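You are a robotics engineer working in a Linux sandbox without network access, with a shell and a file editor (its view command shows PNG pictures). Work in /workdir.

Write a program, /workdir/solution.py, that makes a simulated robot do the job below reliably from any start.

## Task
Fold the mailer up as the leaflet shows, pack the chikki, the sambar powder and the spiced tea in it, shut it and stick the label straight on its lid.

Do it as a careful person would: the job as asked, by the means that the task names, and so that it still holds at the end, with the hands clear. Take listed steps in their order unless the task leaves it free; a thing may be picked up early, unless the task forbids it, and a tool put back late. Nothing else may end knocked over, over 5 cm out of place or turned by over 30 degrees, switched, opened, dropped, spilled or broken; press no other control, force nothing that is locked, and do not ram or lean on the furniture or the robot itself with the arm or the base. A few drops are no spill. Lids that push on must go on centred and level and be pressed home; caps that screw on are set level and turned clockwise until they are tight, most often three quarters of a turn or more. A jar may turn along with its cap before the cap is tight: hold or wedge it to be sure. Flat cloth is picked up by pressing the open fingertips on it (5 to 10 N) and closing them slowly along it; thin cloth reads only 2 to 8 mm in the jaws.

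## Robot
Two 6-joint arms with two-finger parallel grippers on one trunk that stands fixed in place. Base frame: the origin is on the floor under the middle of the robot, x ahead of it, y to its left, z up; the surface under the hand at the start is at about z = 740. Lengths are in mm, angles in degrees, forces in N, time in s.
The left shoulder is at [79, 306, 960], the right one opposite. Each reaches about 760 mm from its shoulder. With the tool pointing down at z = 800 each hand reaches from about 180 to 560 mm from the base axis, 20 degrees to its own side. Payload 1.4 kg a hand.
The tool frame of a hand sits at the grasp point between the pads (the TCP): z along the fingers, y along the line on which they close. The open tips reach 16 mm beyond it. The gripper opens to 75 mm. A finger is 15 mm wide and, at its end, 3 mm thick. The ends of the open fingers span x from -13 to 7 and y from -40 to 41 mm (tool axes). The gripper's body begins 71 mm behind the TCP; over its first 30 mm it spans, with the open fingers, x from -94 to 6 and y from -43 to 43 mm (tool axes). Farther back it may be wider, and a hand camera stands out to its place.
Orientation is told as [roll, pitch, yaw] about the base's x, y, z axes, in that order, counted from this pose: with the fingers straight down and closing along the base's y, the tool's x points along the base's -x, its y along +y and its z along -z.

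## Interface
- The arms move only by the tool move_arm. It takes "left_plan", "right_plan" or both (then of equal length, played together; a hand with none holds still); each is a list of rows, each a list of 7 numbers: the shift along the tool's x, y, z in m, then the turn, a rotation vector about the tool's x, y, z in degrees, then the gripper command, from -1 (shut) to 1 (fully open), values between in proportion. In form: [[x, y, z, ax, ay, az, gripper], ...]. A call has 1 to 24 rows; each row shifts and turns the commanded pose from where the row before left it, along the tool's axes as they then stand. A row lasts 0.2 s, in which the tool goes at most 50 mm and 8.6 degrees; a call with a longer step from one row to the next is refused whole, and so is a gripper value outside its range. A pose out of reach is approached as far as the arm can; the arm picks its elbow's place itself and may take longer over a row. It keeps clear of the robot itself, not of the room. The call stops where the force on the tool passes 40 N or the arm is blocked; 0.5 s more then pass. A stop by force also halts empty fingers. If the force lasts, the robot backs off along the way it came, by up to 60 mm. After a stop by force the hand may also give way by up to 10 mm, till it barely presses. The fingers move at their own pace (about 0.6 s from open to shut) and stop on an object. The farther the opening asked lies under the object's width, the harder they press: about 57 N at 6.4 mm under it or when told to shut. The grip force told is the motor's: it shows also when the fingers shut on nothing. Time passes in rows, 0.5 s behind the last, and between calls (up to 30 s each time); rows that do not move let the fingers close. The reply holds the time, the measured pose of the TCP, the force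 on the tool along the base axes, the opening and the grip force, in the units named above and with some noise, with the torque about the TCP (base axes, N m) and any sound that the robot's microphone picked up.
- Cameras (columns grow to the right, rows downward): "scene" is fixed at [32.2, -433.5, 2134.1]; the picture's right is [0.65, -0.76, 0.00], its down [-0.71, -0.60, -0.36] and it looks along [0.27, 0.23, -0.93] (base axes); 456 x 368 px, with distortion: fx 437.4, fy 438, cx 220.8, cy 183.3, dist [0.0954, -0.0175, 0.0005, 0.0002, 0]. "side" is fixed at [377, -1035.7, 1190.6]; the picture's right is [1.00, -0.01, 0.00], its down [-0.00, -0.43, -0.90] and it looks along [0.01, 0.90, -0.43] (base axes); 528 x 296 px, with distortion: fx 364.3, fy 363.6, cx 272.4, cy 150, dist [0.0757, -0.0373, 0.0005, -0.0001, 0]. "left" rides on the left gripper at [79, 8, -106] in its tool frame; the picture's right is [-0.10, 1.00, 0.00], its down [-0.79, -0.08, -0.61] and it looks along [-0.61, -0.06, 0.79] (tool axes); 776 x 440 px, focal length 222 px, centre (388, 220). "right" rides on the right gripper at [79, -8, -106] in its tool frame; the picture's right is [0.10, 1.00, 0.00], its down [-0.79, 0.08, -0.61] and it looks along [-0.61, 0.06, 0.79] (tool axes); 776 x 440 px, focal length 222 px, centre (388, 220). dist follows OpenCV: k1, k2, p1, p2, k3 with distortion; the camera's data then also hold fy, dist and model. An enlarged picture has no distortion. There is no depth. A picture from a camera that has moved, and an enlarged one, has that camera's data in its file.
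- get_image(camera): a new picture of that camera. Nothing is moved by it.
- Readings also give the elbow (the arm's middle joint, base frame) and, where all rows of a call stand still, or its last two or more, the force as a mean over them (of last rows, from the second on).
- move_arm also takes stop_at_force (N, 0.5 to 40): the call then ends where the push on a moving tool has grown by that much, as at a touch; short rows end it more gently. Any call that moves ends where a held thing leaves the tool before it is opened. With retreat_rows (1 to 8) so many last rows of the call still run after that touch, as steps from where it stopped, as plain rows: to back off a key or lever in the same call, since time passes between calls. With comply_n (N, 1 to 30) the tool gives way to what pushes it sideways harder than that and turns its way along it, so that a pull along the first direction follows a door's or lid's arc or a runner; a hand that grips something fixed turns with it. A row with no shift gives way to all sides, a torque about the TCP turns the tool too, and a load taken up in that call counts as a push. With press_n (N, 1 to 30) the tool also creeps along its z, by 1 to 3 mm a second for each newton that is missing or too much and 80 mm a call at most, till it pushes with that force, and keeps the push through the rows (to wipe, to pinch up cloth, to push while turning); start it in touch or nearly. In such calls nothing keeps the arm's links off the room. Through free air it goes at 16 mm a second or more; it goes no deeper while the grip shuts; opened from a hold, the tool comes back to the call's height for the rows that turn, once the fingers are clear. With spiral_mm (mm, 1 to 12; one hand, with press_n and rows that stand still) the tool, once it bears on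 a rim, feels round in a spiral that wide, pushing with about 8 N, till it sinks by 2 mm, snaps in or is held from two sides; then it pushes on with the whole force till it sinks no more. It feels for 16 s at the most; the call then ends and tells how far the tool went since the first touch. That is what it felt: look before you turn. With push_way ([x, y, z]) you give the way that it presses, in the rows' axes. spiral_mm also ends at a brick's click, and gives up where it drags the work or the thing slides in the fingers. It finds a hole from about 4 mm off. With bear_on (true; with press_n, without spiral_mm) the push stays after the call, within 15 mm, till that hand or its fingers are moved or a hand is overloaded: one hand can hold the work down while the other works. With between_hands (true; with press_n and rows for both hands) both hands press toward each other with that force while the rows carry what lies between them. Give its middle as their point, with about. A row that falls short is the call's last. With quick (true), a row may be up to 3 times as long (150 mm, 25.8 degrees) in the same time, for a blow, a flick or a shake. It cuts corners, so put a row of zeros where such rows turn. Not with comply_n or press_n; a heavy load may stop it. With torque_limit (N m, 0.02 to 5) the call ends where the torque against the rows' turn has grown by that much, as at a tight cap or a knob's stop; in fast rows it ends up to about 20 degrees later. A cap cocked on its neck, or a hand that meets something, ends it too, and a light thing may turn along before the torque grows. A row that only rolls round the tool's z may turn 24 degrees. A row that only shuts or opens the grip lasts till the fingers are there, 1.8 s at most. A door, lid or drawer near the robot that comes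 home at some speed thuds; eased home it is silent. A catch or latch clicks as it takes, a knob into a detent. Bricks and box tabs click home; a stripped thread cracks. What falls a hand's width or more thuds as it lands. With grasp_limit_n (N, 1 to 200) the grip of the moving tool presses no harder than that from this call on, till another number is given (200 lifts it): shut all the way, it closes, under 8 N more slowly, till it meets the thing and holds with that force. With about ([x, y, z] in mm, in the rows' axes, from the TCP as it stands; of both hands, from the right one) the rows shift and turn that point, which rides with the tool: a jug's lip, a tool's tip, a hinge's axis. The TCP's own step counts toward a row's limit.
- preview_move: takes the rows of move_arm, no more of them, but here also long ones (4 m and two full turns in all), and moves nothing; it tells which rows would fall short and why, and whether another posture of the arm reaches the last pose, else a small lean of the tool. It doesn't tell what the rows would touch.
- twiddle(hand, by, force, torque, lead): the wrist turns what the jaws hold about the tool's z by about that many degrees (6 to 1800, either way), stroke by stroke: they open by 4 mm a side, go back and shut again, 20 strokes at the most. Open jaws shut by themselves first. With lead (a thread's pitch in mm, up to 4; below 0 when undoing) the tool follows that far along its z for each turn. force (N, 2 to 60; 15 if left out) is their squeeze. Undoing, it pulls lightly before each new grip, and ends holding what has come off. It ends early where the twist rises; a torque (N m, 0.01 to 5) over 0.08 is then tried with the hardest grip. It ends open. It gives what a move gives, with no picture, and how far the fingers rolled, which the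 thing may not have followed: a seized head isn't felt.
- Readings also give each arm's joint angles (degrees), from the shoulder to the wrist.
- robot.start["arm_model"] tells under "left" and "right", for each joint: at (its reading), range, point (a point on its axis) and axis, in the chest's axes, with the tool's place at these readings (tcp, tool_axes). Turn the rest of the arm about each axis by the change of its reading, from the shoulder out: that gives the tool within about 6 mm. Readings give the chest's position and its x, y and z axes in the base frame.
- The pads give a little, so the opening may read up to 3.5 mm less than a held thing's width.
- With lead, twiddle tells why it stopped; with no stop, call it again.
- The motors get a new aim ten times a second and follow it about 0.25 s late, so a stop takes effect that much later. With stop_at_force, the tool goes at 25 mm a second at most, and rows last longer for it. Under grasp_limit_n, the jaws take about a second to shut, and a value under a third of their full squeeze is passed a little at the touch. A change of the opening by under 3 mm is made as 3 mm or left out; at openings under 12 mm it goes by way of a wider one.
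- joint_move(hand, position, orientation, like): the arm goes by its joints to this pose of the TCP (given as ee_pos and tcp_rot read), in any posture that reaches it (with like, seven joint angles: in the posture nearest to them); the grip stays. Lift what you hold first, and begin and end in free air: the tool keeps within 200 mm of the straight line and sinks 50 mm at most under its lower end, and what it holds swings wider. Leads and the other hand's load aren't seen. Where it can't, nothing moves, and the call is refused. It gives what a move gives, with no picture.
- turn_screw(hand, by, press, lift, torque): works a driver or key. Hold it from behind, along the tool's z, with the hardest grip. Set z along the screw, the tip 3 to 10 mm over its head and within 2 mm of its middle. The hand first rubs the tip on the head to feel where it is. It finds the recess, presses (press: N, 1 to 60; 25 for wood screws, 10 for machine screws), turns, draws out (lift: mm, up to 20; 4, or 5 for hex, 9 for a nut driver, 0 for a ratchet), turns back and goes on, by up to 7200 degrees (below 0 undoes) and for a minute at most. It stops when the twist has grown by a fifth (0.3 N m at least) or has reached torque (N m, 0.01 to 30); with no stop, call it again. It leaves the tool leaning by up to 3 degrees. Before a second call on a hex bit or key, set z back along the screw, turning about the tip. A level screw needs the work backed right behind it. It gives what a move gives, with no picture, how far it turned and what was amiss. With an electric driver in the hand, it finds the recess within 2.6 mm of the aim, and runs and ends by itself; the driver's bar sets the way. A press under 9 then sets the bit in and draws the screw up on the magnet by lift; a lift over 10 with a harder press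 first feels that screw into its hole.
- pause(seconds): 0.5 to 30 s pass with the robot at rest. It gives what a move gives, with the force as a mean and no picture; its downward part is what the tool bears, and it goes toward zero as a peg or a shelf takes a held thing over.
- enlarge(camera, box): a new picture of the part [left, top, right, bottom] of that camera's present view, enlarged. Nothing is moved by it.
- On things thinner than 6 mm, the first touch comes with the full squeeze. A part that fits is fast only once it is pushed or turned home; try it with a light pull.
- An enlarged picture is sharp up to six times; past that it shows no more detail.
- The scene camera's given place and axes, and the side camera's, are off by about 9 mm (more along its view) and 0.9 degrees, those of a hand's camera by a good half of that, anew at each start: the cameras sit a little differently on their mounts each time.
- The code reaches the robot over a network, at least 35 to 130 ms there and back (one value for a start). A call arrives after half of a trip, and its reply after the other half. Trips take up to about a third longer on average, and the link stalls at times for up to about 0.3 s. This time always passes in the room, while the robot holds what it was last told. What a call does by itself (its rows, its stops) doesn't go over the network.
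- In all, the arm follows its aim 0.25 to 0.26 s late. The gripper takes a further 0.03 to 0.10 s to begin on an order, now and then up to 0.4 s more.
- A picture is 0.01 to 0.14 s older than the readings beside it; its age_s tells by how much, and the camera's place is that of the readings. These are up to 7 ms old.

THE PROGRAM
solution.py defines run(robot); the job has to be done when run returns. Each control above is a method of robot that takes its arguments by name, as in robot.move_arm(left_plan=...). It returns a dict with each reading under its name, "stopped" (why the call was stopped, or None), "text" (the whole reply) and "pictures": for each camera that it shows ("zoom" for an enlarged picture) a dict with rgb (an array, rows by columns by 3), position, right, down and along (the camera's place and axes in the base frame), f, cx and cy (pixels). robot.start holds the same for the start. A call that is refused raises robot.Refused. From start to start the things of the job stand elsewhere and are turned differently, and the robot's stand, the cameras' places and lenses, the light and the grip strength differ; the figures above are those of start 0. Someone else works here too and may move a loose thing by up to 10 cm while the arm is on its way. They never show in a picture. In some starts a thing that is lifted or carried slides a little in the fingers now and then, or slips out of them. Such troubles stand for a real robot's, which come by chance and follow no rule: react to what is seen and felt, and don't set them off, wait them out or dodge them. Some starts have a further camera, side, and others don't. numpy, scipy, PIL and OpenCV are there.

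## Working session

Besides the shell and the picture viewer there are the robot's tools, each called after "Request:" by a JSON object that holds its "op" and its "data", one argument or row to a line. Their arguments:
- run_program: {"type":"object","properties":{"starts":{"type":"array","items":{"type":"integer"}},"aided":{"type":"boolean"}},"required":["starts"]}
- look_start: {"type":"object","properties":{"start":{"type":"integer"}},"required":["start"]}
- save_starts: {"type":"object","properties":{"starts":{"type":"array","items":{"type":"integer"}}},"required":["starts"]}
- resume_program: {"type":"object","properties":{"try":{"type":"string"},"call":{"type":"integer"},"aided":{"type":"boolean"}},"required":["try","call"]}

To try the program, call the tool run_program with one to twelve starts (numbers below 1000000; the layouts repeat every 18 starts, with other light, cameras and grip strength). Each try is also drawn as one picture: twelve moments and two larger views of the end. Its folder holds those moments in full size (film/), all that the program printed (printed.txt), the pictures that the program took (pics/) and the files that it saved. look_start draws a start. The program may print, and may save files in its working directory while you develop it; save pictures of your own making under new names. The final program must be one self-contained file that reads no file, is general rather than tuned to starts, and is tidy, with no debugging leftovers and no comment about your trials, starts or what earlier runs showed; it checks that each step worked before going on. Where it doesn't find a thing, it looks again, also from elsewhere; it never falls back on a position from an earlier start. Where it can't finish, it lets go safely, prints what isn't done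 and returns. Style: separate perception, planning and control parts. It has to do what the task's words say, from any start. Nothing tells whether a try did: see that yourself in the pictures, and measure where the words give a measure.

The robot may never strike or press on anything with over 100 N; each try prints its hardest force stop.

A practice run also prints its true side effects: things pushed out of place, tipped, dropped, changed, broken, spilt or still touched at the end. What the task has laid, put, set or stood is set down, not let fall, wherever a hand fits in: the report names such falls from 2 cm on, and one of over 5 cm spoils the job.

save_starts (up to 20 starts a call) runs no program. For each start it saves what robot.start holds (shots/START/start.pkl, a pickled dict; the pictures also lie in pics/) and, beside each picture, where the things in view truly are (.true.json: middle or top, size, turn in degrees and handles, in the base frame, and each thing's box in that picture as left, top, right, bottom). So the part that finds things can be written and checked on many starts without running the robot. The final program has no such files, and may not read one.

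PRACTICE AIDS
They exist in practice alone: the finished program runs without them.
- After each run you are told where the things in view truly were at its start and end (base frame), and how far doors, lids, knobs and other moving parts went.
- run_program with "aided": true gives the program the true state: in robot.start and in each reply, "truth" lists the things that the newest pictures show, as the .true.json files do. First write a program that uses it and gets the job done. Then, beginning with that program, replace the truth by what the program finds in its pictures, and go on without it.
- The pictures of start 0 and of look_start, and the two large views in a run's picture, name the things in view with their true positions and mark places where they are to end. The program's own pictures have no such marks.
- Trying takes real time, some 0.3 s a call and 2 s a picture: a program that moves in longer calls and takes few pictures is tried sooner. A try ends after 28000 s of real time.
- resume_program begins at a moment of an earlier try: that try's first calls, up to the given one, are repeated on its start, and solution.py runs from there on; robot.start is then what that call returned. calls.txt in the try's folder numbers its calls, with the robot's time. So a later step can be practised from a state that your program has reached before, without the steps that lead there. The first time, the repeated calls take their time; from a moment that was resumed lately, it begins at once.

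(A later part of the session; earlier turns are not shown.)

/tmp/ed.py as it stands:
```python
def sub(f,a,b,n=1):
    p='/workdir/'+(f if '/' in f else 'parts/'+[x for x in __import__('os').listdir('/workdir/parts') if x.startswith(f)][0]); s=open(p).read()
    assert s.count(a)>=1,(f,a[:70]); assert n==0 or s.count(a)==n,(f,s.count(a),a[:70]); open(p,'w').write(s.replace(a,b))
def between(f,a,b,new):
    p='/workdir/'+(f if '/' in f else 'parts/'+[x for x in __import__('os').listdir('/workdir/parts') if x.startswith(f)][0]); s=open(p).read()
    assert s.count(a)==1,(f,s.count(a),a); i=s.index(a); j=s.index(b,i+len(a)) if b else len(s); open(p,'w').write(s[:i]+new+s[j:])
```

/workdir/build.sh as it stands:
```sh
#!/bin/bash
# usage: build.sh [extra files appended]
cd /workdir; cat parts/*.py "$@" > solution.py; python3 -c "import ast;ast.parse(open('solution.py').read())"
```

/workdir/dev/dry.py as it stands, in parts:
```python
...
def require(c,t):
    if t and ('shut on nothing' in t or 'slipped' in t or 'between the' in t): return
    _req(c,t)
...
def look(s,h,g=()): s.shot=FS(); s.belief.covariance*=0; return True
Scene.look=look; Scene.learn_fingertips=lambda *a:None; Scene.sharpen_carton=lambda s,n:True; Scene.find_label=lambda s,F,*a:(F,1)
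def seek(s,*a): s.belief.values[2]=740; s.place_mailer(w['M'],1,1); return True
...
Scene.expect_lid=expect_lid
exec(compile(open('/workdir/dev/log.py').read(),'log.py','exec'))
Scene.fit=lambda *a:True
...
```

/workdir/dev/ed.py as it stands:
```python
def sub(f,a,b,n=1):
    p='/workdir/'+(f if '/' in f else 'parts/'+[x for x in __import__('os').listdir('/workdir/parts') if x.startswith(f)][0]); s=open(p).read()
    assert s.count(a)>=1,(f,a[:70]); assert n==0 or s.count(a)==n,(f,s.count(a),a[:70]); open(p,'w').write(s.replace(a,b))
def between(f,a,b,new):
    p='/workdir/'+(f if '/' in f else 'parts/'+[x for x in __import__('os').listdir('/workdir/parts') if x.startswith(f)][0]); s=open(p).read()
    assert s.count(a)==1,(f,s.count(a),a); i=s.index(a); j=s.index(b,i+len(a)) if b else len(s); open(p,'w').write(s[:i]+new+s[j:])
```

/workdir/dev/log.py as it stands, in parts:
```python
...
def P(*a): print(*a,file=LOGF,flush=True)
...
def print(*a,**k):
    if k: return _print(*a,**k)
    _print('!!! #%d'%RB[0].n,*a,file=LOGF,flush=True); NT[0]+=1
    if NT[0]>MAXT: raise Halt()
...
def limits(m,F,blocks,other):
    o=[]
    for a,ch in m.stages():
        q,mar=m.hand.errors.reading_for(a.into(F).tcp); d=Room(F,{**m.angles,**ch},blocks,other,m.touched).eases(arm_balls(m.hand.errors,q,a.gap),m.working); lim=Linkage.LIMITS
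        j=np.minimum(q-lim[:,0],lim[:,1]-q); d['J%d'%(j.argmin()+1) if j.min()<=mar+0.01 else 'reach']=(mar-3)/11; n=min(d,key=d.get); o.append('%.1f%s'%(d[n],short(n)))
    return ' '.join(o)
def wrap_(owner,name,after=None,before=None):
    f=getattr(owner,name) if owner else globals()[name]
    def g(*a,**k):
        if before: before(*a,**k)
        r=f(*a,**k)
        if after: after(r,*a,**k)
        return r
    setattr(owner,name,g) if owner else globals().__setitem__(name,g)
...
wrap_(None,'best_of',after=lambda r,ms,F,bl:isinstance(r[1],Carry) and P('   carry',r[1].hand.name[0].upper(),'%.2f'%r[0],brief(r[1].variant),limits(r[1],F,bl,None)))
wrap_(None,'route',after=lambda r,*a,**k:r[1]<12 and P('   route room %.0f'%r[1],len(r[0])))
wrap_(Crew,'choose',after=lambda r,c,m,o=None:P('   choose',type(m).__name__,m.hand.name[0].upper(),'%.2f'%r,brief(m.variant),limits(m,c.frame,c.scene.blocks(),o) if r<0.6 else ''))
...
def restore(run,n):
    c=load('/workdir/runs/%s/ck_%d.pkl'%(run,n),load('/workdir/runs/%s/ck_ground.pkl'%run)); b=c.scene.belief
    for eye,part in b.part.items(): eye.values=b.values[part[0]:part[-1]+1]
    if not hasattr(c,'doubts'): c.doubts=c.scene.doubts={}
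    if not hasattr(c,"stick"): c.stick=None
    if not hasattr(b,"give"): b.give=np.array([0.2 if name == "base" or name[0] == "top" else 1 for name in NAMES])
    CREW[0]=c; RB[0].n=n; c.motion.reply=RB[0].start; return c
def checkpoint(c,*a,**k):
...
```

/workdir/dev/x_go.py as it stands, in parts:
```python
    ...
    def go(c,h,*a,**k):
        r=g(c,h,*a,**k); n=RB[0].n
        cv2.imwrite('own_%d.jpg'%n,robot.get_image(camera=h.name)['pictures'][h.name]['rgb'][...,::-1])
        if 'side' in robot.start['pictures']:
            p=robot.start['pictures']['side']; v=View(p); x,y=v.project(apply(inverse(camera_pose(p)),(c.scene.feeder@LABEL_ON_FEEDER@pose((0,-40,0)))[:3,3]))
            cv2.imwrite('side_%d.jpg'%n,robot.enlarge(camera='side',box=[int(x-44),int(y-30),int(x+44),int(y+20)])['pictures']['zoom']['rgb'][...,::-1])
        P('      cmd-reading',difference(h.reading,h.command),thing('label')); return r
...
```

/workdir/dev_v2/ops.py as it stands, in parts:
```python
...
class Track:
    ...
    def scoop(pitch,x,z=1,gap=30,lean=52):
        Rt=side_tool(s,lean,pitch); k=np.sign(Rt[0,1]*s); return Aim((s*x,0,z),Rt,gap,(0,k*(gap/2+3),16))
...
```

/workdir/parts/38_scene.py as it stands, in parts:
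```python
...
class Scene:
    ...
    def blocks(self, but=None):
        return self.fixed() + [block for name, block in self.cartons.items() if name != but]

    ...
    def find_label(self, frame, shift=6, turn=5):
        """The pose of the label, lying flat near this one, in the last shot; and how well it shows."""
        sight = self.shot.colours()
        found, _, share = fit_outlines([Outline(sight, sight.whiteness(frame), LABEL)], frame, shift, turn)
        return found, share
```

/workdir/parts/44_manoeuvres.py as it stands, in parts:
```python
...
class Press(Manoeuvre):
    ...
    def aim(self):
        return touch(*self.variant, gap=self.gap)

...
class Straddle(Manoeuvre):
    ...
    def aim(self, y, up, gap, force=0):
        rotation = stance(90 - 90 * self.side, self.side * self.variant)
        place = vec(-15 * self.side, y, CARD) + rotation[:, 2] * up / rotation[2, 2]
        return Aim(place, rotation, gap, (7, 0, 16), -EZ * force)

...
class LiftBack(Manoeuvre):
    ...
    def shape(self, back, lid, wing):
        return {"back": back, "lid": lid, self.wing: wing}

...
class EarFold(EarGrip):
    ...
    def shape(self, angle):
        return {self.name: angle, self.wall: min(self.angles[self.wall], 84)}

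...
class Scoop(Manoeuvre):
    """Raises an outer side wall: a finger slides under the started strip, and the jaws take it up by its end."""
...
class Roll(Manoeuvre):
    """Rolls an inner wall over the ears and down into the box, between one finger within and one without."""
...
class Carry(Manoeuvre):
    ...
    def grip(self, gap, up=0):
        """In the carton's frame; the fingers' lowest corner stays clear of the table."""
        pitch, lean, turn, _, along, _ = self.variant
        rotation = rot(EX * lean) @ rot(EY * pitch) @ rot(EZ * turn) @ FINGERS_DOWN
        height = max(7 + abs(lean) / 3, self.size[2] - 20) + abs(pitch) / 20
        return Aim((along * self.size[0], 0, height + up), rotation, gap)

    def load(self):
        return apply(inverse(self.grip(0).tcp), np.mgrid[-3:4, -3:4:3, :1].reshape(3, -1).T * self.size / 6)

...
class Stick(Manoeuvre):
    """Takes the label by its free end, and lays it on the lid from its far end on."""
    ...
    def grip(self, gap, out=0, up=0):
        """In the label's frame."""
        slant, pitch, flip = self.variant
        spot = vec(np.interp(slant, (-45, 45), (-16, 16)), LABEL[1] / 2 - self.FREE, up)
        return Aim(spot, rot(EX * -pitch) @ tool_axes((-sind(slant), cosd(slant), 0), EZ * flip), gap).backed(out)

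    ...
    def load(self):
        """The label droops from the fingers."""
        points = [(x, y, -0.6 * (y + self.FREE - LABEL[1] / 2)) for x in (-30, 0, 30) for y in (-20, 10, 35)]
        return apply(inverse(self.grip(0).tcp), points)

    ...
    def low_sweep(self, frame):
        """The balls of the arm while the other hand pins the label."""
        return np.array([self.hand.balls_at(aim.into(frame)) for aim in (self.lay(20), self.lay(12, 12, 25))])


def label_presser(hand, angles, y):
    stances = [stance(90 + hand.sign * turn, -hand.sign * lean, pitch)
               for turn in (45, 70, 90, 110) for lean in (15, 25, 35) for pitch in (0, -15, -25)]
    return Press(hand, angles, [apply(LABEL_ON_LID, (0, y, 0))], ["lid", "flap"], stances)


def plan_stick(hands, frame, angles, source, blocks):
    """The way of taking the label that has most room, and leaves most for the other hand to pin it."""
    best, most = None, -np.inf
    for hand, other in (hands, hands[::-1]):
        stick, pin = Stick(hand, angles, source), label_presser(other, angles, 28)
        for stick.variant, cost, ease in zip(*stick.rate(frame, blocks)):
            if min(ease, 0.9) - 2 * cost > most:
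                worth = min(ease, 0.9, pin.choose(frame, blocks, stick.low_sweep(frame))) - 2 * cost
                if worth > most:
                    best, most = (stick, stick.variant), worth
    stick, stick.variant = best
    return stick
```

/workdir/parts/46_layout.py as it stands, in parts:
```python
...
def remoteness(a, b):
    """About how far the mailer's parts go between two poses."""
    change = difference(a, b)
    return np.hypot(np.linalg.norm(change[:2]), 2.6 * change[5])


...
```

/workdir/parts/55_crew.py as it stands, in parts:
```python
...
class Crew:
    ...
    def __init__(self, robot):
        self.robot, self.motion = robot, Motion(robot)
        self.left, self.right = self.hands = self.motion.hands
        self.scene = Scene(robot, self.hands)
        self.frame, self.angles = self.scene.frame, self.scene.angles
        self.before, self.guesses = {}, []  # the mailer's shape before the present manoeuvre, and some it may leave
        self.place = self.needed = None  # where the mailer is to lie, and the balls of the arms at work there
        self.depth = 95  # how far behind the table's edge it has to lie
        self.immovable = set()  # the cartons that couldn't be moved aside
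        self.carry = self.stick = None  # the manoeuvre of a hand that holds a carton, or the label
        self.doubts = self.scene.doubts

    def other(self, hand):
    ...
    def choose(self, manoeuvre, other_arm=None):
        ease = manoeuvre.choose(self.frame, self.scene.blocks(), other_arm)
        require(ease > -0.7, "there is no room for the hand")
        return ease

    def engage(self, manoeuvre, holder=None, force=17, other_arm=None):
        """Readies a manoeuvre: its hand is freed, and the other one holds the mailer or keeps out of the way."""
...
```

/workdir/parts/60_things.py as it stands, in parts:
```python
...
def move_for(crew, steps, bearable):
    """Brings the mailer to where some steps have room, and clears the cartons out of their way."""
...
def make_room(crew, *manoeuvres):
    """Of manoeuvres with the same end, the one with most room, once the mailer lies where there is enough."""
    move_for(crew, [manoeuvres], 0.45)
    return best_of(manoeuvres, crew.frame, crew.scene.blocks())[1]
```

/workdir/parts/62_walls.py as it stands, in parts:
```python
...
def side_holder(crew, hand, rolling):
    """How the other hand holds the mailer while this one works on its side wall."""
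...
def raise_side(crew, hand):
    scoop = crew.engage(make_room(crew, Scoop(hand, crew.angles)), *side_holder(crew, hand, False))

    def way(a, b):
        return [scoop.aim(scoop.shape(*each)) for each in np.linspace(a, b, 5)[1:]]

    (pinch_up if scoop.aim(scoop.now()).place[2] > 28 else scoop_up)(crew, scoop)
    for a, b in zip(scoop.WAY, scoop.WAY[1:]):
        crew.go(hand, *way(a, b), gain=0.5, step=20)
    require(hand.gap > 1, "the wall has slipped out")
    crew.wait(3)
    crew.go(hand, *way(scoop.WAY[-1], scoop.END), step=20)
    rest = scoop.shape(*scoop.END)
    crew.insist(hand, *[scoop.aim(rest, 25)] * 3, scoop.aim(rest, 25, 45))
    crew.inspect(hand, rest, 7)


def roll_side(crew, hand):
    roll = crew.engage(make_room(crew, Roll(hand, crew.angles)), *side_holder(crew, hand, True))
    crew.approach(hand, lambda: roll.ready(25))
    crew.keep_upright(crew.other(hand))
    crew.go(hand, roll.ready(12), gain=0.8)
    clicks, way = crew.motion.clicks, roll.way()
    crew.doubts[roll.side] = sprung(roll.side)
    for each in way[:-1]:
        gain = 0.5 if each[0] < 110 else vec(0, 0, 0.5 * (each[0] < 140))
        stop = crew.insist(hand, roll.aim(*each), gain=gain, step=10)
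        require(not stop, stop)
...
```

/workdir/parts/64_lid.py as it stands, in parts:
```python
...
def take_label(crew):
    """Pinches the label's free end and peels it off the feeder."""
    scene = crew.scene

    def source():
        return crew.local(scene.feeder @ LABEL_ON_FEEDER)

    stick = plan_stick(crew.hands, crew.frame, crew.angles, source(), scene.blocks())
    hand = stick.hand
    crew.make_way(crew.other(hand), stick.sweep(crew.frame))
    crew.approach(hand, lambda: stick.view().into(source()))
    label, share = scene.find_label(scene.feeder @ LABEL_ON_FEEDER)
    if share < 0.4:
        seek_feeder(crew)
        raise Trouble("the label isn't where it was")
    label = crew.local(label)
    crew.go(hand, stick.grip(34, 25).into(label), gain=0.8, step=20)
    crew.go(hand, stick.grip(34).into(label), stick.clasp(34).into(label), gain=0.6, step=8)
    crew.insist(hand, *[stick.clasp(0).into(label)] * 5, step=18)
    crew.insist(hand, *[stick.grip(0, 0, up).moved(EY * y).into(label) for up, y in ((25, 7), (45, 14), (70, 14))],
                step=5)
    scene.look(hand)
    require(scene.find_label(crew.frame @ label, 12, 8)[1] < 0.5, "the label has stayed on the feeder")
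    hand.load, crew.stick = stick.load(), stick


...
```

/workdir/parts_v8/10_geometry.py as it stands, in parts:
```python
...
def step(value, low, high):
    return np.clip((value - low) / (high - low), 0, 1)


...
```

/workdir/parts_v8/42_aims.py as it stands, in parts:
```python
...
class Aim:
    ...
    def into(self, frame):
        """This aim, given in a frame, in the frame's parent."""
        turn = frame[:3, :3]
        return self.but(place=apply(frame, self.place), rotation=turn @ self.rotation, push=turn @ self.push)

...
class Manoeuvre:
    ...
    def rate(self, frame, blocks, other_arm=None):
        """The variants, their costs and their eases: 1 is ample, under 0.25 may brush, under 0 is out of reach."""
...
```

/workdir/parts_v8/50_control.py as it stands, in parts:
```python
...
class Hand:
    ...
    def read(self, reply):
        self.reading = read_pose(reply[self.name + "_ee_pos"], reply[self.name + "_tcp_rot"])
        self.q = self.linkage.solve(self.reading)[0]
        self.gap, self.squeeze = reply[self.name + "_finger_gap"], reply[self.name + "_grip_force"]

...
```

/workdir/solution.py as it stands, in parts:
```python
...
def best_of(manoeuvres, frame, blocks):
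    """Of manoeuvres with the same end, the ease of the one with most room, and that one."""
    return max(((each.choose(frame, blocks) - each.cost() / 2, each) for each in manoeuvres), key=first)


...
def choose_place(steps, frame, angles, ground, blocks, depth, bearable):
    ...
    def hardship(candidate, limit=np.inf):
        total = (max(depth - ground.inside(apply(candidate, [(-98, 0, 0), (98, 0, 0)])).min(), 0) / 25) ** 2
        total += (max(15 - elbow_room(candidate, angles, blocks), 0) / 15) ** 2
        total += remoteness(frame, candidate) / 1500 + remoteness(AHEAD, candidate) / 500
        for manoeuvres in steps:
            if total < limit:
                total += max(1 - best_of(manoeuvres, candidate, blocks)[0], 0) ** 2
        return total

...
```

View /workdir/runs/095_start50/film.png

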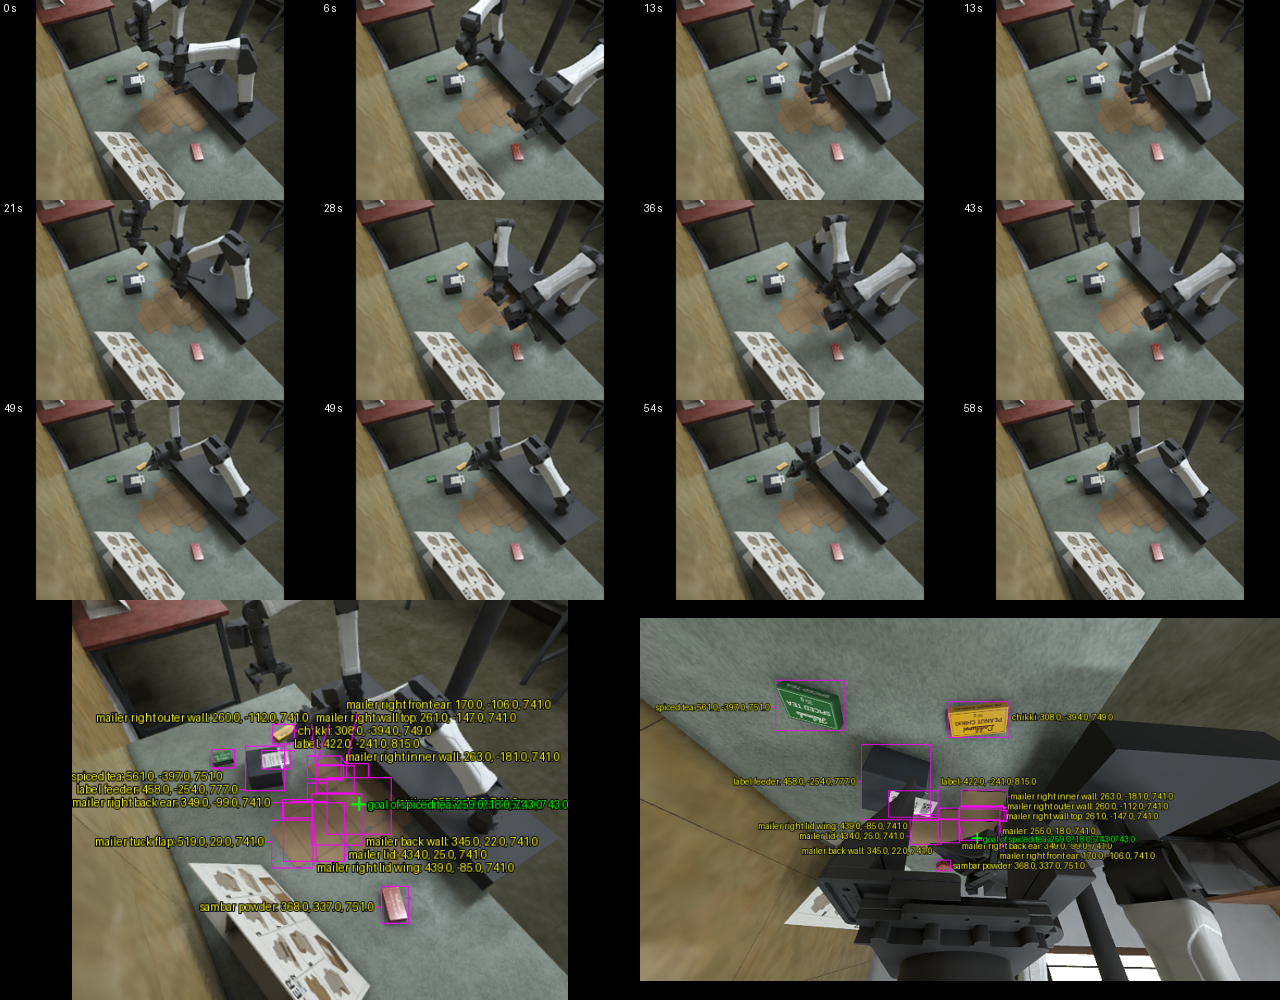

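```bash
cd /workdir; cat > /tmp/e4.py <<'EOF'
exec(open('dev/ed.py').read())
between('44','def plan_stick(',None,'''def plan_stick(hands, frame, angles, source, blocks, tried):
    """The way of taking the label that has most room, and leaves most for the other hand to pin it.

    Ways like those that have been tried count for less, and so does reaching across the robot's body.
    """
    best, most = None, -np.inf
    for hand, other in (hands, hands[::-1]):
        stick, pin = Stick(hand, angles, source), label_presser(other, angles, 28)
        across = 0.5 * step(-hand.sign * (frame @ source)[1, 3], 50, 200)
        for stick.variant, cost, ease in zip(*stick.rate(frame, blocks)):
            if min(ease, 0.9) - 2 * cost - across > most:
                worth = min(ease, 0.9, pin.choose(frame, blocks, stick.low_sweep(frame))) - 2 * cost - across
                worth -= 0.3 * sum(each.hand is hand and abs(each.variant[0] - stick.variant[0]) < 20 for each in tried)
                if worth > most:
                    best, most = (stick, stick.variant), worth
    stick, stick.variant = best
    return stick
''')
sub('64','''source(), scene.blocks())
    hand = stick.hand
''','''source(), scene.blocks(), crew.tried)
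    hand = stick.hand
    crew.tried.append(stick)
''')
sub('55','''        self.doubts = self.scene.doubts
''','''        self.tried = []  # the ways in which the label has been reached for
        self.doubts = self.scene.doubts
''')
sub('64','''    crew.go(hand, stick.grip(34).into(label), stick.clasp''','''    require(np.linalg.norm(hand.trim) < 10, "the hand doesn't get to the label")
    crew.go(hand, stick.grip(34).into(label), stick.clasp''')
sub('64','''    require(scene.find_label(crew.frame @ label, 12, 8)[1] < 0.5, "the label has stayed on the feeder")
''','''    left, share = scene.find_label(crew.frame @ label)
    require(share < 0.5 or remoteness(left, crew.frame @ label) > 35, "the label has stayed on the feeder")
''')
sub('dev/log.py','''    if not hasattr(c,"stick"): c.stick=None
''','''    if not hasattr(c,"stick"): c.stick=None
    if not hasattr(c,"tried"): c.tried=[]
''')
sub('dev/log.py',"wrap_(None,'route',","wrap_(None,'plan_stick',after=lambda r,h,F,a,s,bl,t:P('   plan_stick',r.hand.name,r.variant,limits(r,F,bl,None)))\nwrap_(None,'route',")
sub('dev/dry.py','Scene.find_label=lambda s,F,*a:(F,1)','Scene.find_label=lambda s,F,*a:(F,0 if not a and CREW[0].tried[-1].hand.aim.gap<1 else 1)')
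EOF
python3 /tmp/e4.py; cat > /tmp/dryall.sh <<'EOF'
cd /workdir; for s in "$@"; do python3 dev/dry.py $s >/dev/null 2>&1; done
EOF
chmod +x /tmp/dryall.sh; (/tmp/dryall.sh 6 0 17 & /tmp/dryall.sh 14 7 1 & wait); for s in 6 0 17 14 7 1; do echo "-- $s"; grep -h '!!!\|END\|CRASH\|place\|plan_stick\|choose Lever\|choose EarFold\|drag\|shove$' viz/dry$s/log.txt | cut -c1-150; done
```

```text
-- 6
   place (350 80 -90)
   choose Lever R 1.30 (1,0,15) 
   choose Lever L 1.30 (-1,0,0) 
   choose Lever L 1.30 (1,50,0) 
   choose Lever L 1.30 (-1,112,0) 
   place (375 140 -75) EarFolL 0.57 ScoopR 0.18
== #171 t363 cpu40 drag Straddle 
   choose EarFold R 0.91 (0,1,144) 
   choose EarFold R 1.06 (60,1,122) 
   choose EarFold L 1.22 (10,-1,144) 
   choose EarFold L 0.75 (55,-1,122) 
   place (320 155 -75)
== #230 t503 cpu60 drag Straddle 
   place (365 5 -90)
== #302 t647 cpu68 drag WallGrip 
   plan_stick right (-15, 45, -1) 1.2J3 0.7J3 1.0J3 1.7front 1.2flap
END #563 t1180 cpu118 E(365 5 -90) front=88/0 back=88/0 lid=90/0 flap=90/0 fe+=90/0 be+=90/0 w+=91/0 o+=90/0 t+=85/0 i+=95/0 fe-=90/0 be-=90/0 w-=91/0
-- 0
   place (375 -10 -84)
   choose Lever R 1.13 (1,0,0) 
   choose Lever L 1.30 (-1,0,0) 
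   choose Lever R 1.30 (-1,50,-15) 
   choose Lever L 1.27 (-1,112,0) 
   choose EarFold R 1.22 (10,1,144) 
   choose EarFold R 1.06 (60,1,122) 
   choose EarFold L 0.77 (10,-1,144) 
   choose EarFold L 1.06 (60,-1,122) 
   plan_stick right (0, 35, -1) 1.4J6 1.4J6 1.5J6 2.1front 1.4flap
END #520 t1083 cpu108 E(375 -10 -84) front=88/0 back=88/0 lid=90/0 flap=90/0 fe+=90/0 be+=90/0 w+=91/0 o+=90/0 t+=85/0 i+=95/0 fe-=90/0 be-=90/0 w-=91
-- 17
-- 14
-- 7
   place (390 35 -80)
   choose Lever R 1.29 (1,0,15) 
   choose Lever L 1.30 (-1,0,0) 
   choose Lever L 1.30 (1,78,0) 
   choose Lever L 1.27 (-1,112,0) 
   place (375 5 -90)
== #163 t349 cpu24 drag Straddle 
   choose EarFold R 1.22 (10,1,144) 
   choose EarFold R 1.06 (60,1,122) 
   choose EarFold L 1.12 (10,-1,144) 
   choose EarFold L 1.06 (60,-1,122) 
   plan_stick right (0, 35, -1) 2.8fe+ 1.8t+ 1.0t+ 2.1front 1.4flap
END #537 t1130 cpu104 E(375 5 -90) front=88/0 back=88/0 lid=90/0 flap=90/0 fe+=90/0 be+=90/0 w+=91/0 o+=90/0 t+=85/0 i+=95/0 fe-=90/0 be-=90/0 w-=91/0
-- 1
   place (375 -10 -84)
   choose Lever R 1.30 (1,0,0) 
   choose Lever L 1.30 (-1,0,0) 
   choose Lever R 1.30 (-1,50,-15) 
   choose Lever L 1.27 (-1,112,0) 
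   choose EarFold R 1.22 (10,1,144) 
   choose EarFold R 1.06 (60,1,122) 
   choose EarFold L 0.77 (10,-1,144) 
   choose EarFold L 1.06 (60,-1,122) 
   plan_stick right (0, 35, -1) 0.9J6 1.0J6 1.1J6 2.1front 1.4flap
END #530 t1097 cpu101 E(375 -10 -84) front=88/0 back=88/0 lid=90/0 flap=90/0 fe+=90/0 be+=90/0 w+=91/0 o+=90/0 t+=85/0 i+=95/0 fe-=90/0 be-=90/0 w-=91
grep: viz/dry17/log.txt: No such file or directory
grep: viz/dry14/log.txt: No such file or directory
```

```bash
cd /workdir; python3 -c "
import pickle
W=pickle.load(open('dev/W.pkl','rb')); print(type(W), list(W) if isinstance(W,dict) else len(W))"; python3 dev/dry.py 14 2>&1 | tail -3; diff -rq parts parts_v8; awk 'length>120{print FILENAME": "FNR}' parts/*.py; for s in 6; do grep -h 'choose Scoop\|choose Roll\|choose EarGrip' viz/dry$s/log.txt | cut -c1-150; done
```

```text
<class 'dict'> [0, 1, 2, 3, 4, 5, 6, 7, 8, 9, 11, 12]
    START=pickle.load(open('/workdir/shots/10/start.pkl','rb')); w=pickle.load(open('/workdir/dev/W.pkl','rb'))[S]
                                                                   ~~~~~~~~~~~~~~~~~~~~~~~~~~~~~~~~~~~~~~~~~~~~^^^
KeyError: 14
Files parts/36_things.py and parts_v8/36_things.py differ
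Files parts/38_scene.py and parts_v8/38_scene.py differ
Files parts/44_manoeuvres.py and parts_v8/44_manoeuvres.py differ
Files parts/46_layout.py and parts_v8/46_layout.py differ
Files parts/55_crew.py and parts_v8/55_crew.py differ
Files parts/60_things.py and parts_v8/60_things.py differ
Files parts/62_walls.py and parts_v8/62_walls.py differ
Files parts/64_lid.py and parts_v8/64_lid.py differ
Files parts/70_job.py and parts_v8/70_job.py differ
   choose Scoop R 0.90 20 
   choose Roll R 0.88 20 
   choose EarGrip L 0.01 (20,-1) 1.5w- 0.3w- 0.0robot
   choose Scoop L 1.27 10 
   choose Roll L 1.30 20 
```

```bash
cd /workdir; cat > /tmp/e5.py <<'EOF'
exec(open('dev/ed.py').read())
sub('62','''    scoop = crew.engage(make_room(crew, Scoop(hand, crew.angles)), *side_holder(crew, hand, False))
''','''    scoop = Scoop(hand, crew.angles)
    roll = Roll(hand, {**crew.angles, **scoop.shape(*scoop.END)})
    move_for(crew, [[scoop], [roll], [side_holder(crew, hand, True)[0]]], 0.45)
    crew.engage(scoop, *side_holder(crew, hand, False))
''')
sub('62','''    roll = crew.engage(make_room(crew, Roll(hand, crew.angles)), *side_holder(crew, hand, True))
''','''    roll, (holder, force) = Roll(hand, crew.angles), side_holder(crew, hand, True)
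    move_for(crew, [[roll], [holder]], 0.45)
    crew.engage(roll, holder, force)
''')
EOF
python3 /tmp/e5.py; (/tmp/dryall.sh 6 11 & /tmp/dryall.sh 12 3 & wait); for s in 6 11 12 3; do echo "-- $s"; grep -h '!!!\|END\|CRASH\|place\|plan_stick\|112,\|choose EarFold\|choose Scoop\|choose Roll\|choose EarGrip\|drag\|shove$' viz/dry$s/log.txt | cut -c1-130; done
```

```text
-- 6
   place (350 80 -90)
   choose Lever L 1.30 (-1,112,0) 
   place (375 140 -75) EarFolL 0.57 ScoopR 0.18
== #171 t363 cpu38 drag Straddle 
   choose EarFold R 0.91 (0,1,144) 
   choose EarFold R 1.06 (60,1,122) 
   choose EarFold L 1.22 (10,-1,144) 
   choose EarFold L 0.75 (55,-1,122) 
   choose Scoop R 0.18 20 0.2t0 0.9t0 1.1i+ 1.1i+ 1.1i+ 0.4reach
   choose Roll R 1.09 20 
   choose EarGrip L 1.04 (30,-1) 
   choose Scoop L 0.93 -5 
   choose Roll L 0.89 15 
   place (365 20 -90)
== #359 t744 cpu73 drag WallGrip 
   plan_stick right (-15, 45, -1) 1.2J3 0.7J3 1.0J3 1.7front 1.2flap
END #553 t1153 cpu105 E(365 20 -90) front=88/0 back=88/0 lid=90/0 flap=90/0 fe+=90/0 be+=90/0 w+=91/0 o+=90/0 t+=85/0 i+=95/0 fe-=
-- 11
   place (350 80 -75) LeverL 0.60
   choose Lever L 1.27 (-1,112,0) 
   place (350 20 -90)
== #155 t335 cpu18 drag Straddle 
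   choose EarFold R 1.22 (10,1,144) 
   choose EarFold R 1.00 (60,1,122) 
   choose EarFold L 1.12 (10,-1,144) 
   choose EarFold L 1.00 (60,-1,122) 
   choose Scoop R 1.27 10 
   choose Roll R 0.98 20 
   choose EarGrip L 0.84 (30,-1) 
   choose Scoop L 1.27 5 
   choose Roll L 0.98 20 
   plan_stick right (0, 35, -1) 2.1front 1.6t+ 0.9t+ 2.1front 1.0robot
END #538 t1124 cpu77 E(350 20 -90) front=88/0 back=88/0 lid=90/0 flap=90/0 fe+=90/0 be+=90/0 w+=91/0 o+=90/0 t+=85/0 i+=95/0 fe-=9
-- 12
   place (350 80 -75) LeverL 0.60
   choose Lever L 1.27 (-1,112,0) 
   place (365 5 -90)
== #183 t396 cpu35 drag Straddle 
   choose EarFold R 1.22 (10,1,144) 
   choose EarFold R 1.04 (60,1,122) 
   choose EarFold L 1.12 (10,-1,144) 
   choose EarFold L 1.06 (60,-1,122) 
   choose Scoop R 1.27 10 
   choose Roll R 1.30 20 
   choose EarGrip L 0.84 (30,-1) 
   choose Scoop L 1.27 10 
   choose Roll L 1.09 20 
   plan_stick right (0, 35, -1) 2.5front 1.8t+ 1.2t+ 2.1front 1.4flap
END #557 t1175 cpu93 E(365 5 -90) front=88/0 back=88/0 lid=90/0 flap=90/0 fe+=90/0 be+=90/0 w+=91/0 o+=90/0 t+=85/0 i+=95/0 fe-=90
-- 3
   place (375 5 -84)
   choose Lever L 1.27 (-1,112,0) 
   choose EarFold R 1.22 (10,1,144) 
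   choose EarFold R 1.06 (60,1,122) 
   choose EarFold L 1.05 (10,-1,144) 
   choose EarFold L 1.06 (60,-1,122) 
   choose Scoop R 1.10 15 
   choose Roll R 1.30 20 
   choose EarGrip L 0.84 (30,-1) 
   choose Scoop L 1.27 10 
   choose Roll L 1.09 20 
   plan_stick right (0, 35, -1) 1.4J6 1.4J6 1.5J6 2.1front 1.4flap
END #518 t1081 cpu74 E(375 5 -84) front=88/0 back=88/0 lid=90/0 flap=90/0 fe+=90/0 be+=90/0 w+=91/0 o+=90/0 t+=85/0 i+=95/0 fe-=90
```

```bash
cd /workdir; cat > /tmp/e6.py <<'EOF'
exec(open('dev/ed.py').read())
sub('46','''                total += max(1 - best_of(manoeuvres, candidate, blocks)[0], 0) ** 2
''','''                ease = best_of(manoeuvres, candidate, blocks)[0]
                total += max(1 - ease, 0) ** 2 + 4 * max(0.35 - ease, 0)
''')
EOF
python3 /tmp/e6.py; (/tmp/dryall.sh 6 & /tmp/dryall.sh 5 & wait); for s in 6 5; do echo "-- $s"; grep -h '!!!\|END\|CRASH\|place\|plan_stick\|112,\|choose EarFold\|choose Scoop\|choose Roll\|choose EarGrip\|drag\|shove$' viz/dry$s/log.txt | cut -c1-130; done; ./build.sh dev/log.py; python3 -m py_compile solution.py && echo ok
```

```text
-- 6
   place (350 80 -90)
   choose Lever L 1.30 (-1,112,0) 
   place (375 140 -70) EarFolL 0.47 ScoopR 0.26
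== #171 t363 cpu25 drag Straddle 
   choose EarFold R 0.91 (0,1,144) 
   choose EarFold R 1.06 (60,1,122) 
   choose EarFold L 1.22 (10,-1,144) 
   choose EarFold L 0.65 (55,-1,122) 
   choose Scoop R 0.26 20 0.3t0 1.0t0 1.1i+ 1.1i+ 1.1i+ 0.5reach
   choose Roll R 1.09 20 
   choose EarGrip L 1.00 (30,-1) 
   choose Scoop L 0.62 -10 
   choose Roll L 0.89 15 
   place (365 20 -90)
== #359 t749 cpu55 drag WallGrip 
   plan_stick right (-15, 45, -1) 1.2J3 0.7J3 1.0J3 1.7front 1.2flap
END #553 t1158 cpu87 E(365 20 -90) front=88/0 back=88/0 lid=90/0 flap=90/0 fe+=90/0 be+=90/0 w+=91/0 o+=90/0 t+=85/0 i+=95/0 fe-=9
-- 5
   place (365 35 -75)
   choose Lever L 1.28 (-1,112,0) 
   place (365 5 -90)
== #163 t342 cpu17 drag Straddle 
   choose EarFold R 1.22 (10,1,144) 
   choose EarFold R 1.06 (60,1,122) 
   choose EarFold L 1.12 (10,-1,144) 
   choose EarFold L 1.06 (60,-1,122) 
   choose Scoop R 1.27 10 
   choose Roll R 1.30 20 
   choose EarGrip L 0.84 (30,-1) 
   choose Scoop L 1.27 10 
   choose Roll L 1.09 20 
   plan_stick right (0, 35, -1) 1.9J6 1.9J6 1.6t0 2.1front 1.4flap
END #538 t1122 cpu71 E(365 5 -90) front=88/0 back=88/0 lid=90/0 flap=90/0 fe+=90/0 be+=90/0 w+=91/0 o+=90/0 t+=85/0 i+=95/0 fe-=90
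ok
```

Request:
{"op": "run_program", "data": {
  "starts": [54,55,57,59,60,61,62,63,65,66,69,70],
  "aided": true
}}

```text
start 54: the program ran to its end; ended at 1170 s after 558 calls; force stops 0; side effects: none; picture: runs/096_start54/film.png
truly, at the start (base frame, mm): mailer middle [430.0, -55.0, 741.0], turned -78.0 degrees; chikki middle [466.0, -539.0, 749.0], turned -163.0 degrees; mailer inside top [434.0, -55.0, 743.0], turned -78.0 degrees; sambar powder middle [387.0, 283.0, 751.0], turned -107.0 degrees; spiced tea middle [400.0, -350.0, 751.0], turned -130.0 degrees; label middle [577.0, -318.0, 815.0], turned -78.0 degrees; mailer left front ear middle [317.0, 44.0, 741.0], turned to -0.0 degrees (shut 90.0, open 0.0); mailer left outer wall middle [402.0, 72.0, 741.0], turned to -0.0 degrees (shut 90.0, open 0.0); mailer left wall top middle [395.0, 106.0, 741.0], turned to 0.0 degrees (shut 90.0, open 0.0); mailer front wall middle [341.0, -75.0, 741.0], turned to 0.0 degrees (shut 90.0, open 0.0); mailer left inner wall middle [387.0, 139.0, 741.0], turned to 0.0 degrees (shut 90.0, open 0.0); mailer left back ear middle [491.0, 82.0, 741.0], turned to 0.0 degrees (shut 90.0, open 0.0); mailer right front ear middle [368.0, -193.0, 741.0], turned to -0.0 degrees (shut 90.0, open 0.0); mailer back wall middle [518.0, -36.0, 741.0], turned to -0.0 degrees (shut 90.0, open 0.0); mailer right outer wall middle [457.0, -182.0, 741.0], turned to -0.0 degrees (shut 90.0, open 0.0); mailer left lid wing middle [582.0, 91.0, 741.0], turned to 0.0 degrees (shut 90.0, open 0.0)
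truly, at the end (base frame, mm): mailer middle [377.0, -7.0, 741.0], turned -89.0 degrees; chikki middle [381.0, -45.0, 752.0], turned -178.0 degrees; mailer inside top [381.0, -7.0, 743.0], turned -89.0 degrees; sambar powder middle [382.0, 14.0, 754.0], turned -179.0 degrees; spiced tea middle [383.0, 13.0, 776.0], turned -179.0 degrees; label middle [374.0, -17.0, 804.0], turned -89.0 degrees; mailer right wall top middle [378.0, -103.0, 805.0], turned to 87.8 degrees (shut 90.0, open 0.0); mailer left wall top middle [375.0, 88.0, 805.0], turned to 83.0 degrees (shut 90.0, open 0.0); mailer right outer wall middle [378.0, -106.0, 773.0], turned to 89.6 degrees (shut 90.0, open 0.0); mailer left outer wall middle [375.0, 91.0, 773.0], turned to 89.6 degrees (shut 90.0, open 0.0); mailer right front ear middle [345.0, -103.0, 772.0], turned to 89.5 degrees (shut 90.0, open 0.0); mailer right inner wall middle [378.0, -99.0, 774.0], turned to 91.6 degrees (shut 90.0, open 0.0); mailer right lid wing middle [379.0, -93.0, 779.0], turned to 92.8 degrees (shut 90.0, open 0.0); mailer left inner wall middle [375.0, 84.0, 774.0], turned to 96.3 degrees (shut 90.0, open 0.0); mailer left front ear middle [342.0, 87.0, 772.0], turned to 89.5 degrees (shut 90.0, open 0.0); mailer left lid wing middle [376.0, 78.0, 779.0], turned to 93.8 degrees (shut 90.0, open 0.0)
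truly, parts that move: mailer left front ear turns from 90 (shut) to 0 (open) degrees: -0 at the start, -58.5 to 144.6 on the way, 89.5 at the end; mailer left outer wall turns from 90 (shut) to 0 (open) degrees: -0 at the start, -0.1 to 90.4 on the way, 89.6 at the end; mailer left wall top turns from 90 (shut) to 0 (open) degrees: 0 at the start, -2.5 to 98.7 on the way, 83 at the end; mailer front wall turns from 90 (shut) to 0 (open) degrees: 0 at the start, 0 to 155 on the way, 89.3 at the end; mailer left inner wall turns from 90 (shut) to 0 (open) degrees: 0 at the start, 0 to 106.6 on the way, 96.3 at the end; mailer left back ear turns from 90 (shut) to 0 (open) degrees: 0 at the start, -1.4 to 122.1 on the way, 89.5 at the end; mailer right front ear turns from 90 (shut) to 0 (open) degrees: -0 at the start, -58.5 to 145.8 on the way, 89.5 at the end; mailer back wall turns from 90 (shut) to 0 (open) degrees: -0 at the start, -0.2 to 135.3 on the way, 91.1 at the end

start 55: the program ran to its end; ended at 1106 s after 540 calls; force stops 0; side effects: none; picture: runs/096_start55/film.png
truly, at the start (base frame, mm): mailer middle [424.0, -67.0, 741.0], turned -70.0 degrees; chikki middle [374.0, -493.0, 749.0], turned -108.0 degrees; mailer inside top [428.0, -66.0, 743.0], turned -70.0 degrees; sambar powder middle [593.0, 218.0, 751.0], turned 149.0 degrees; spiced tea middle [491.0, -373.0, 751.0], turned -46.0 degrees; label middle [601.0, -313.0, 815.0], turned -73.0 degrees; mailer right front ear middle [382.0, -212.0, 741.0], turned to -0.0 degrees (shut 90.0, open 0.0); mailer right inner wall middle [492.0, -255.0, 741.0], turned to 0.0 degrees (shut 90.0, open 0.0); mailer right wall top middle [480.0, -222.0, 741.0], turned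 to 0.0 degrees (shut 90.0, open 0.0); mailer right outer wall middle [468.0, -190.0, 741.0], turned to -0.0 degrees (shut 90.0, open 0.0); mailer front wall middle [339.0, -98.0, 741.0], turned to 0.0 degrees (shut 90.0, open 0.0); label feeder middle [637.0, -302.0, 777.0], turned -73.0 degrees; mailer right back ear middle [549.0, -151.0, 741.0], turned to 0.0 degrees (shut 90.0, open 0.0); mailer left inner wall middle [356.0, 120.0, 741.0], turned to 0.0 degrees (shut 90.0, open 0.0); mailer left wall top middle [368.0, 88.0, 741.0], turned to 0.0 degrees (shut 90.0, open 0.0); mailer back wall middle [509.0, -36.0, 741.0], turned to -0.0 degrees (shut 90.0, open 0.0)
truly, at the end (base frame, mm): mailer middle [367.0, -6.0, 741.0], turned -98.0 degrees; chikki middle [366.0, -43.0, 752.0], turned -7.0 degrees; mailer inside top [371.0, -7.0, 743.0], turned -98.0 degrees; sambar powder middle [375.0, 12.0, 754.0], turned 173.0 degrees; spiced tea middle [376.0, 10.0, 776.0], turned -8.0 degrees; label middle [366.0, -16.0, 804.0], turned -97.0 degrees; mailer right wall top middle [354.0, -101.0, 805.0], turned to 88.5 degrees (shut 90.0, open 0.0); mailer left wall top middle [379.0, 88.0, 805.0], turned to 89.6 degrees (shut 90.0, open 0.0); mailer right outer wall middle [353.0, -104.0, 773.0], turned to 89.6 degrees (shut 90.0, open 0.0); mailer right back ear middle [386.0, -105.0, 771.0], turned to 89.5 degrees (shut 90.0, open 0.0); mailer right inner wall middle [354.0, -97.0, 774.0], turned to 90.9 degrees (shut 90.0, open 0.0); mailer left front ear middle [346.0, 92.0, 772.0], turned to 89.5 degrees (shut 90.0, open 0.0); mailer left outer wall middle [380.0, 92.0, 773.0], turned to 89.6 degrees (shut 90.0, open 0.0); mailer right lid wing middle [356.0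, -91.0, 779.0], turned to 94.2 degrees (shut 90.0, open 0.0); mailer right front ear middle [321.0, -96.0, 772.0], turned to 89.5 degrees (shut 90.0, open 0.0); mailer left inner wall middle [379.0, 84.0, 774.0], turned to 89.7 degrees (shut 90.0, open 0.0)
truly, parts that move: mailer right front ear turns from 90 (shut) to 0 (open) degrees: -0 at the start, -22.1 to 145.5 on the way, 89.5 at the end; mailer right inner wall turns from 90 (shut) to 0 (open) degrees: 0 at the start, 0 to 111.2 on the way, 90.9 at the end; mailer right wall top turns from 90 (shut) to 0 (open) degrees: 0 at the start, -1.1 to 93.1 on the way, 88.5 at the end; mailer right outer wall turns from 90 (shut) to 0 (open) degrees: -0 at the start, -0.1 to 90.4 on the way, 89.6 at the end; mailer front wall turns from 90 (shut) to 0 (open) degrees: 0 at the start, 0 to 144.4 on the way, 89.2 at the end; mailer right back ear turns from 90 (shut) to 0 (open) degrees: 0 at the start, -1.3 to 122.4 on the way, 89.5 at the end; mailer left inner wall turns from 90 (shut) to 0 (open) degrees: 0 at the start, 0 to 107.9 on the way, 89.7 at the end; mailer left wall top turns from 90 (shut) to 0 (open) degrees: 0 at the start, -2.6 to 98.7 on the way, 89.6 at the end

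start 57: the program ran to its end; ended at 1142 s after 549 calls; force stops 0; side effects: none; picture: runs/096_start57/film.png
truly, at the start (base frame, mm): mailer middle [389.0, -1.0, 741.0], turned -39.0 degrees; chikki middle [419.0, -432.0, 749.0], turned -17.0 degrees; mailer inside top [391.0, 2.0, 743.0], turned -39.0 degrees; sambar powder middle [328.0, 332.0, 751.0], turned 81.0 degrees; spiced tea middle [372.0, -272.0, 751.0], turned -99.0 degrees; label middle [561.0, -347.0, 815.0], turned -82.0 degrees; mailer left front ear middle [239.0, 7.0, 741.0], turned to -0.0 degrees (shut 90.0, open 0.0); mailer left outer wall middle [288.0, 81.0, 741.0], turned to -0.0 degrees (shut 90.0, open 0.0); mailer left wall top middle [261.0, 103.0, 741.0], turned to -0.0 degrees (shut 90.0, open 0.0); mailer left inner wall middle [235.0, 125.0, 741.0], turned to -0.0 degrees (shut 90.0, open 0.0); mailer front wall middle [332.0, -71.0, 741.0], turned to 0.0 degrees (shut 90.0, open 0.0); mailer right front ear middle [426.0, -147.0, 741.0], turned to -0.0 degrees (shut 90.0, open 0.0); mailer left back ear middle [352.0, 145.0, 741.0], turned to 0.0 degrees (shut 90.0, open 0.0); mailer back wall middle [446.0, 69.0, 741.0], turned to -0.0 degrees (shut 90.0, open 0.0); mailer right outer wall middle [490.0, -83.0, 741.0], turned to -0.0 degrees (shut 90.0, open 0.0); mailer left lid wing middle [417.0, 208.0, 741.0], turned to 0.0 degrees (shut 90.0, open 0.0)
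truly, at the end (base frame, mm): mailer middle [360.0, 12.0, 741.0], turned -89.0 degrees; chikki middle [365.0, -27.0, 752.0], turned 0.0 degrees; mailer inside top [364.0, 12.0, 743.0], turned -89.0 degrees; sambar powder middle [368.0, 33.0, 754.0], turned 1.0 degrees; spiced tea middle [366.0, 33.0, 776.0], turned 0.0 degrees; label middle [363.0, 4.0, 804.0], turned -89.0 degrees; mailer right wall top middle [361.0, -83.0, 805.0], turned to 87.4 degrees (shut 90.0, open 0.0); mailer left wall top middle [359.0, 107.0, 805.0], turned to 89.7 degrees (shut 90.0, open 0.0); mailer right outer wall middle [361.0, -87.0, 773.0], turned to 89.6 degrees (shut 90.0, open 0.0); mailer left outer wall middle [359.0, 110.0, 773.0], turned to 89.6 degrees (shut 90.0, open 0.0); mailer right inner wall middle [361.0, -80.0, 774.0], turned to 92.0 degrees (shut 90.0, open 0.0); mailer right front ear middle [328.0, -84.0, 772.0], turned to 89.5 degrees (shut 90.0, open 0.0); mailer right lid wing middle [362.0, -75.0, 779.0], turned to 91.2 degrees (shut 90.0, open 0.0); mailer right back ear middle [393.0, -83.0, 771.0], turned to 89.5 degrees (shut 90.0, open 0.0); mailer left front ear middle [325.0, 106.0, 772.0], turned to 89.5 degrees (shut 90.0, open 0.0); mailer left inner wall middle [359.0, 103.0, 774.0], turned to 89.7 degrees (shut 90.0, open 0.0)
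truly, parts that move: mailer left front ear turns from 90 (shut) to 0 (open) degrees: -0 at the start, -27.9 to 144.3 on the way, 89.5 at the end; mailer left outer wall turns from 90 (shut) to 0 (open) degrees: -0 at the start, -0.1 to 90.4 on the way, 89.6 at the end; mailer left wall top turns from 90 (shut) to 0 (open) degrees: -0 at the start, -1.1 to 98.5 on the way, 89.7 at the end; mailer left inner wall turns from 90 (shut) to 0 (open) degrees: -0 at the start, -0 to 110.1 on the way, 89.7 at the end; mailer front wall turns from 90 (shut) to 0 (open) degrees: 0 at the start, 0 to 147 on the way, 89.3 at the end; mailer right front ear turns from 90 (shut) to 0 (open) degrees: -0 at the start, -27.9 to 145.6 on the way, 89.5 at the end; mailer left back ear turns from 90 (shut) to 0 (open) degrees: 0 at the start, -0.9 to 122.1 on the way, 89.5 at the end; mailer back wall turns from 90 (shut) to 0 (open) degrees: -0 at the start, -0.1 to 127.7 on the way, 91.1 at the end

start 59: the program ran to its end; ended at 1275 s after 617 calls; force stops 0; side effects: none; picture: runs/096_start59/film.png
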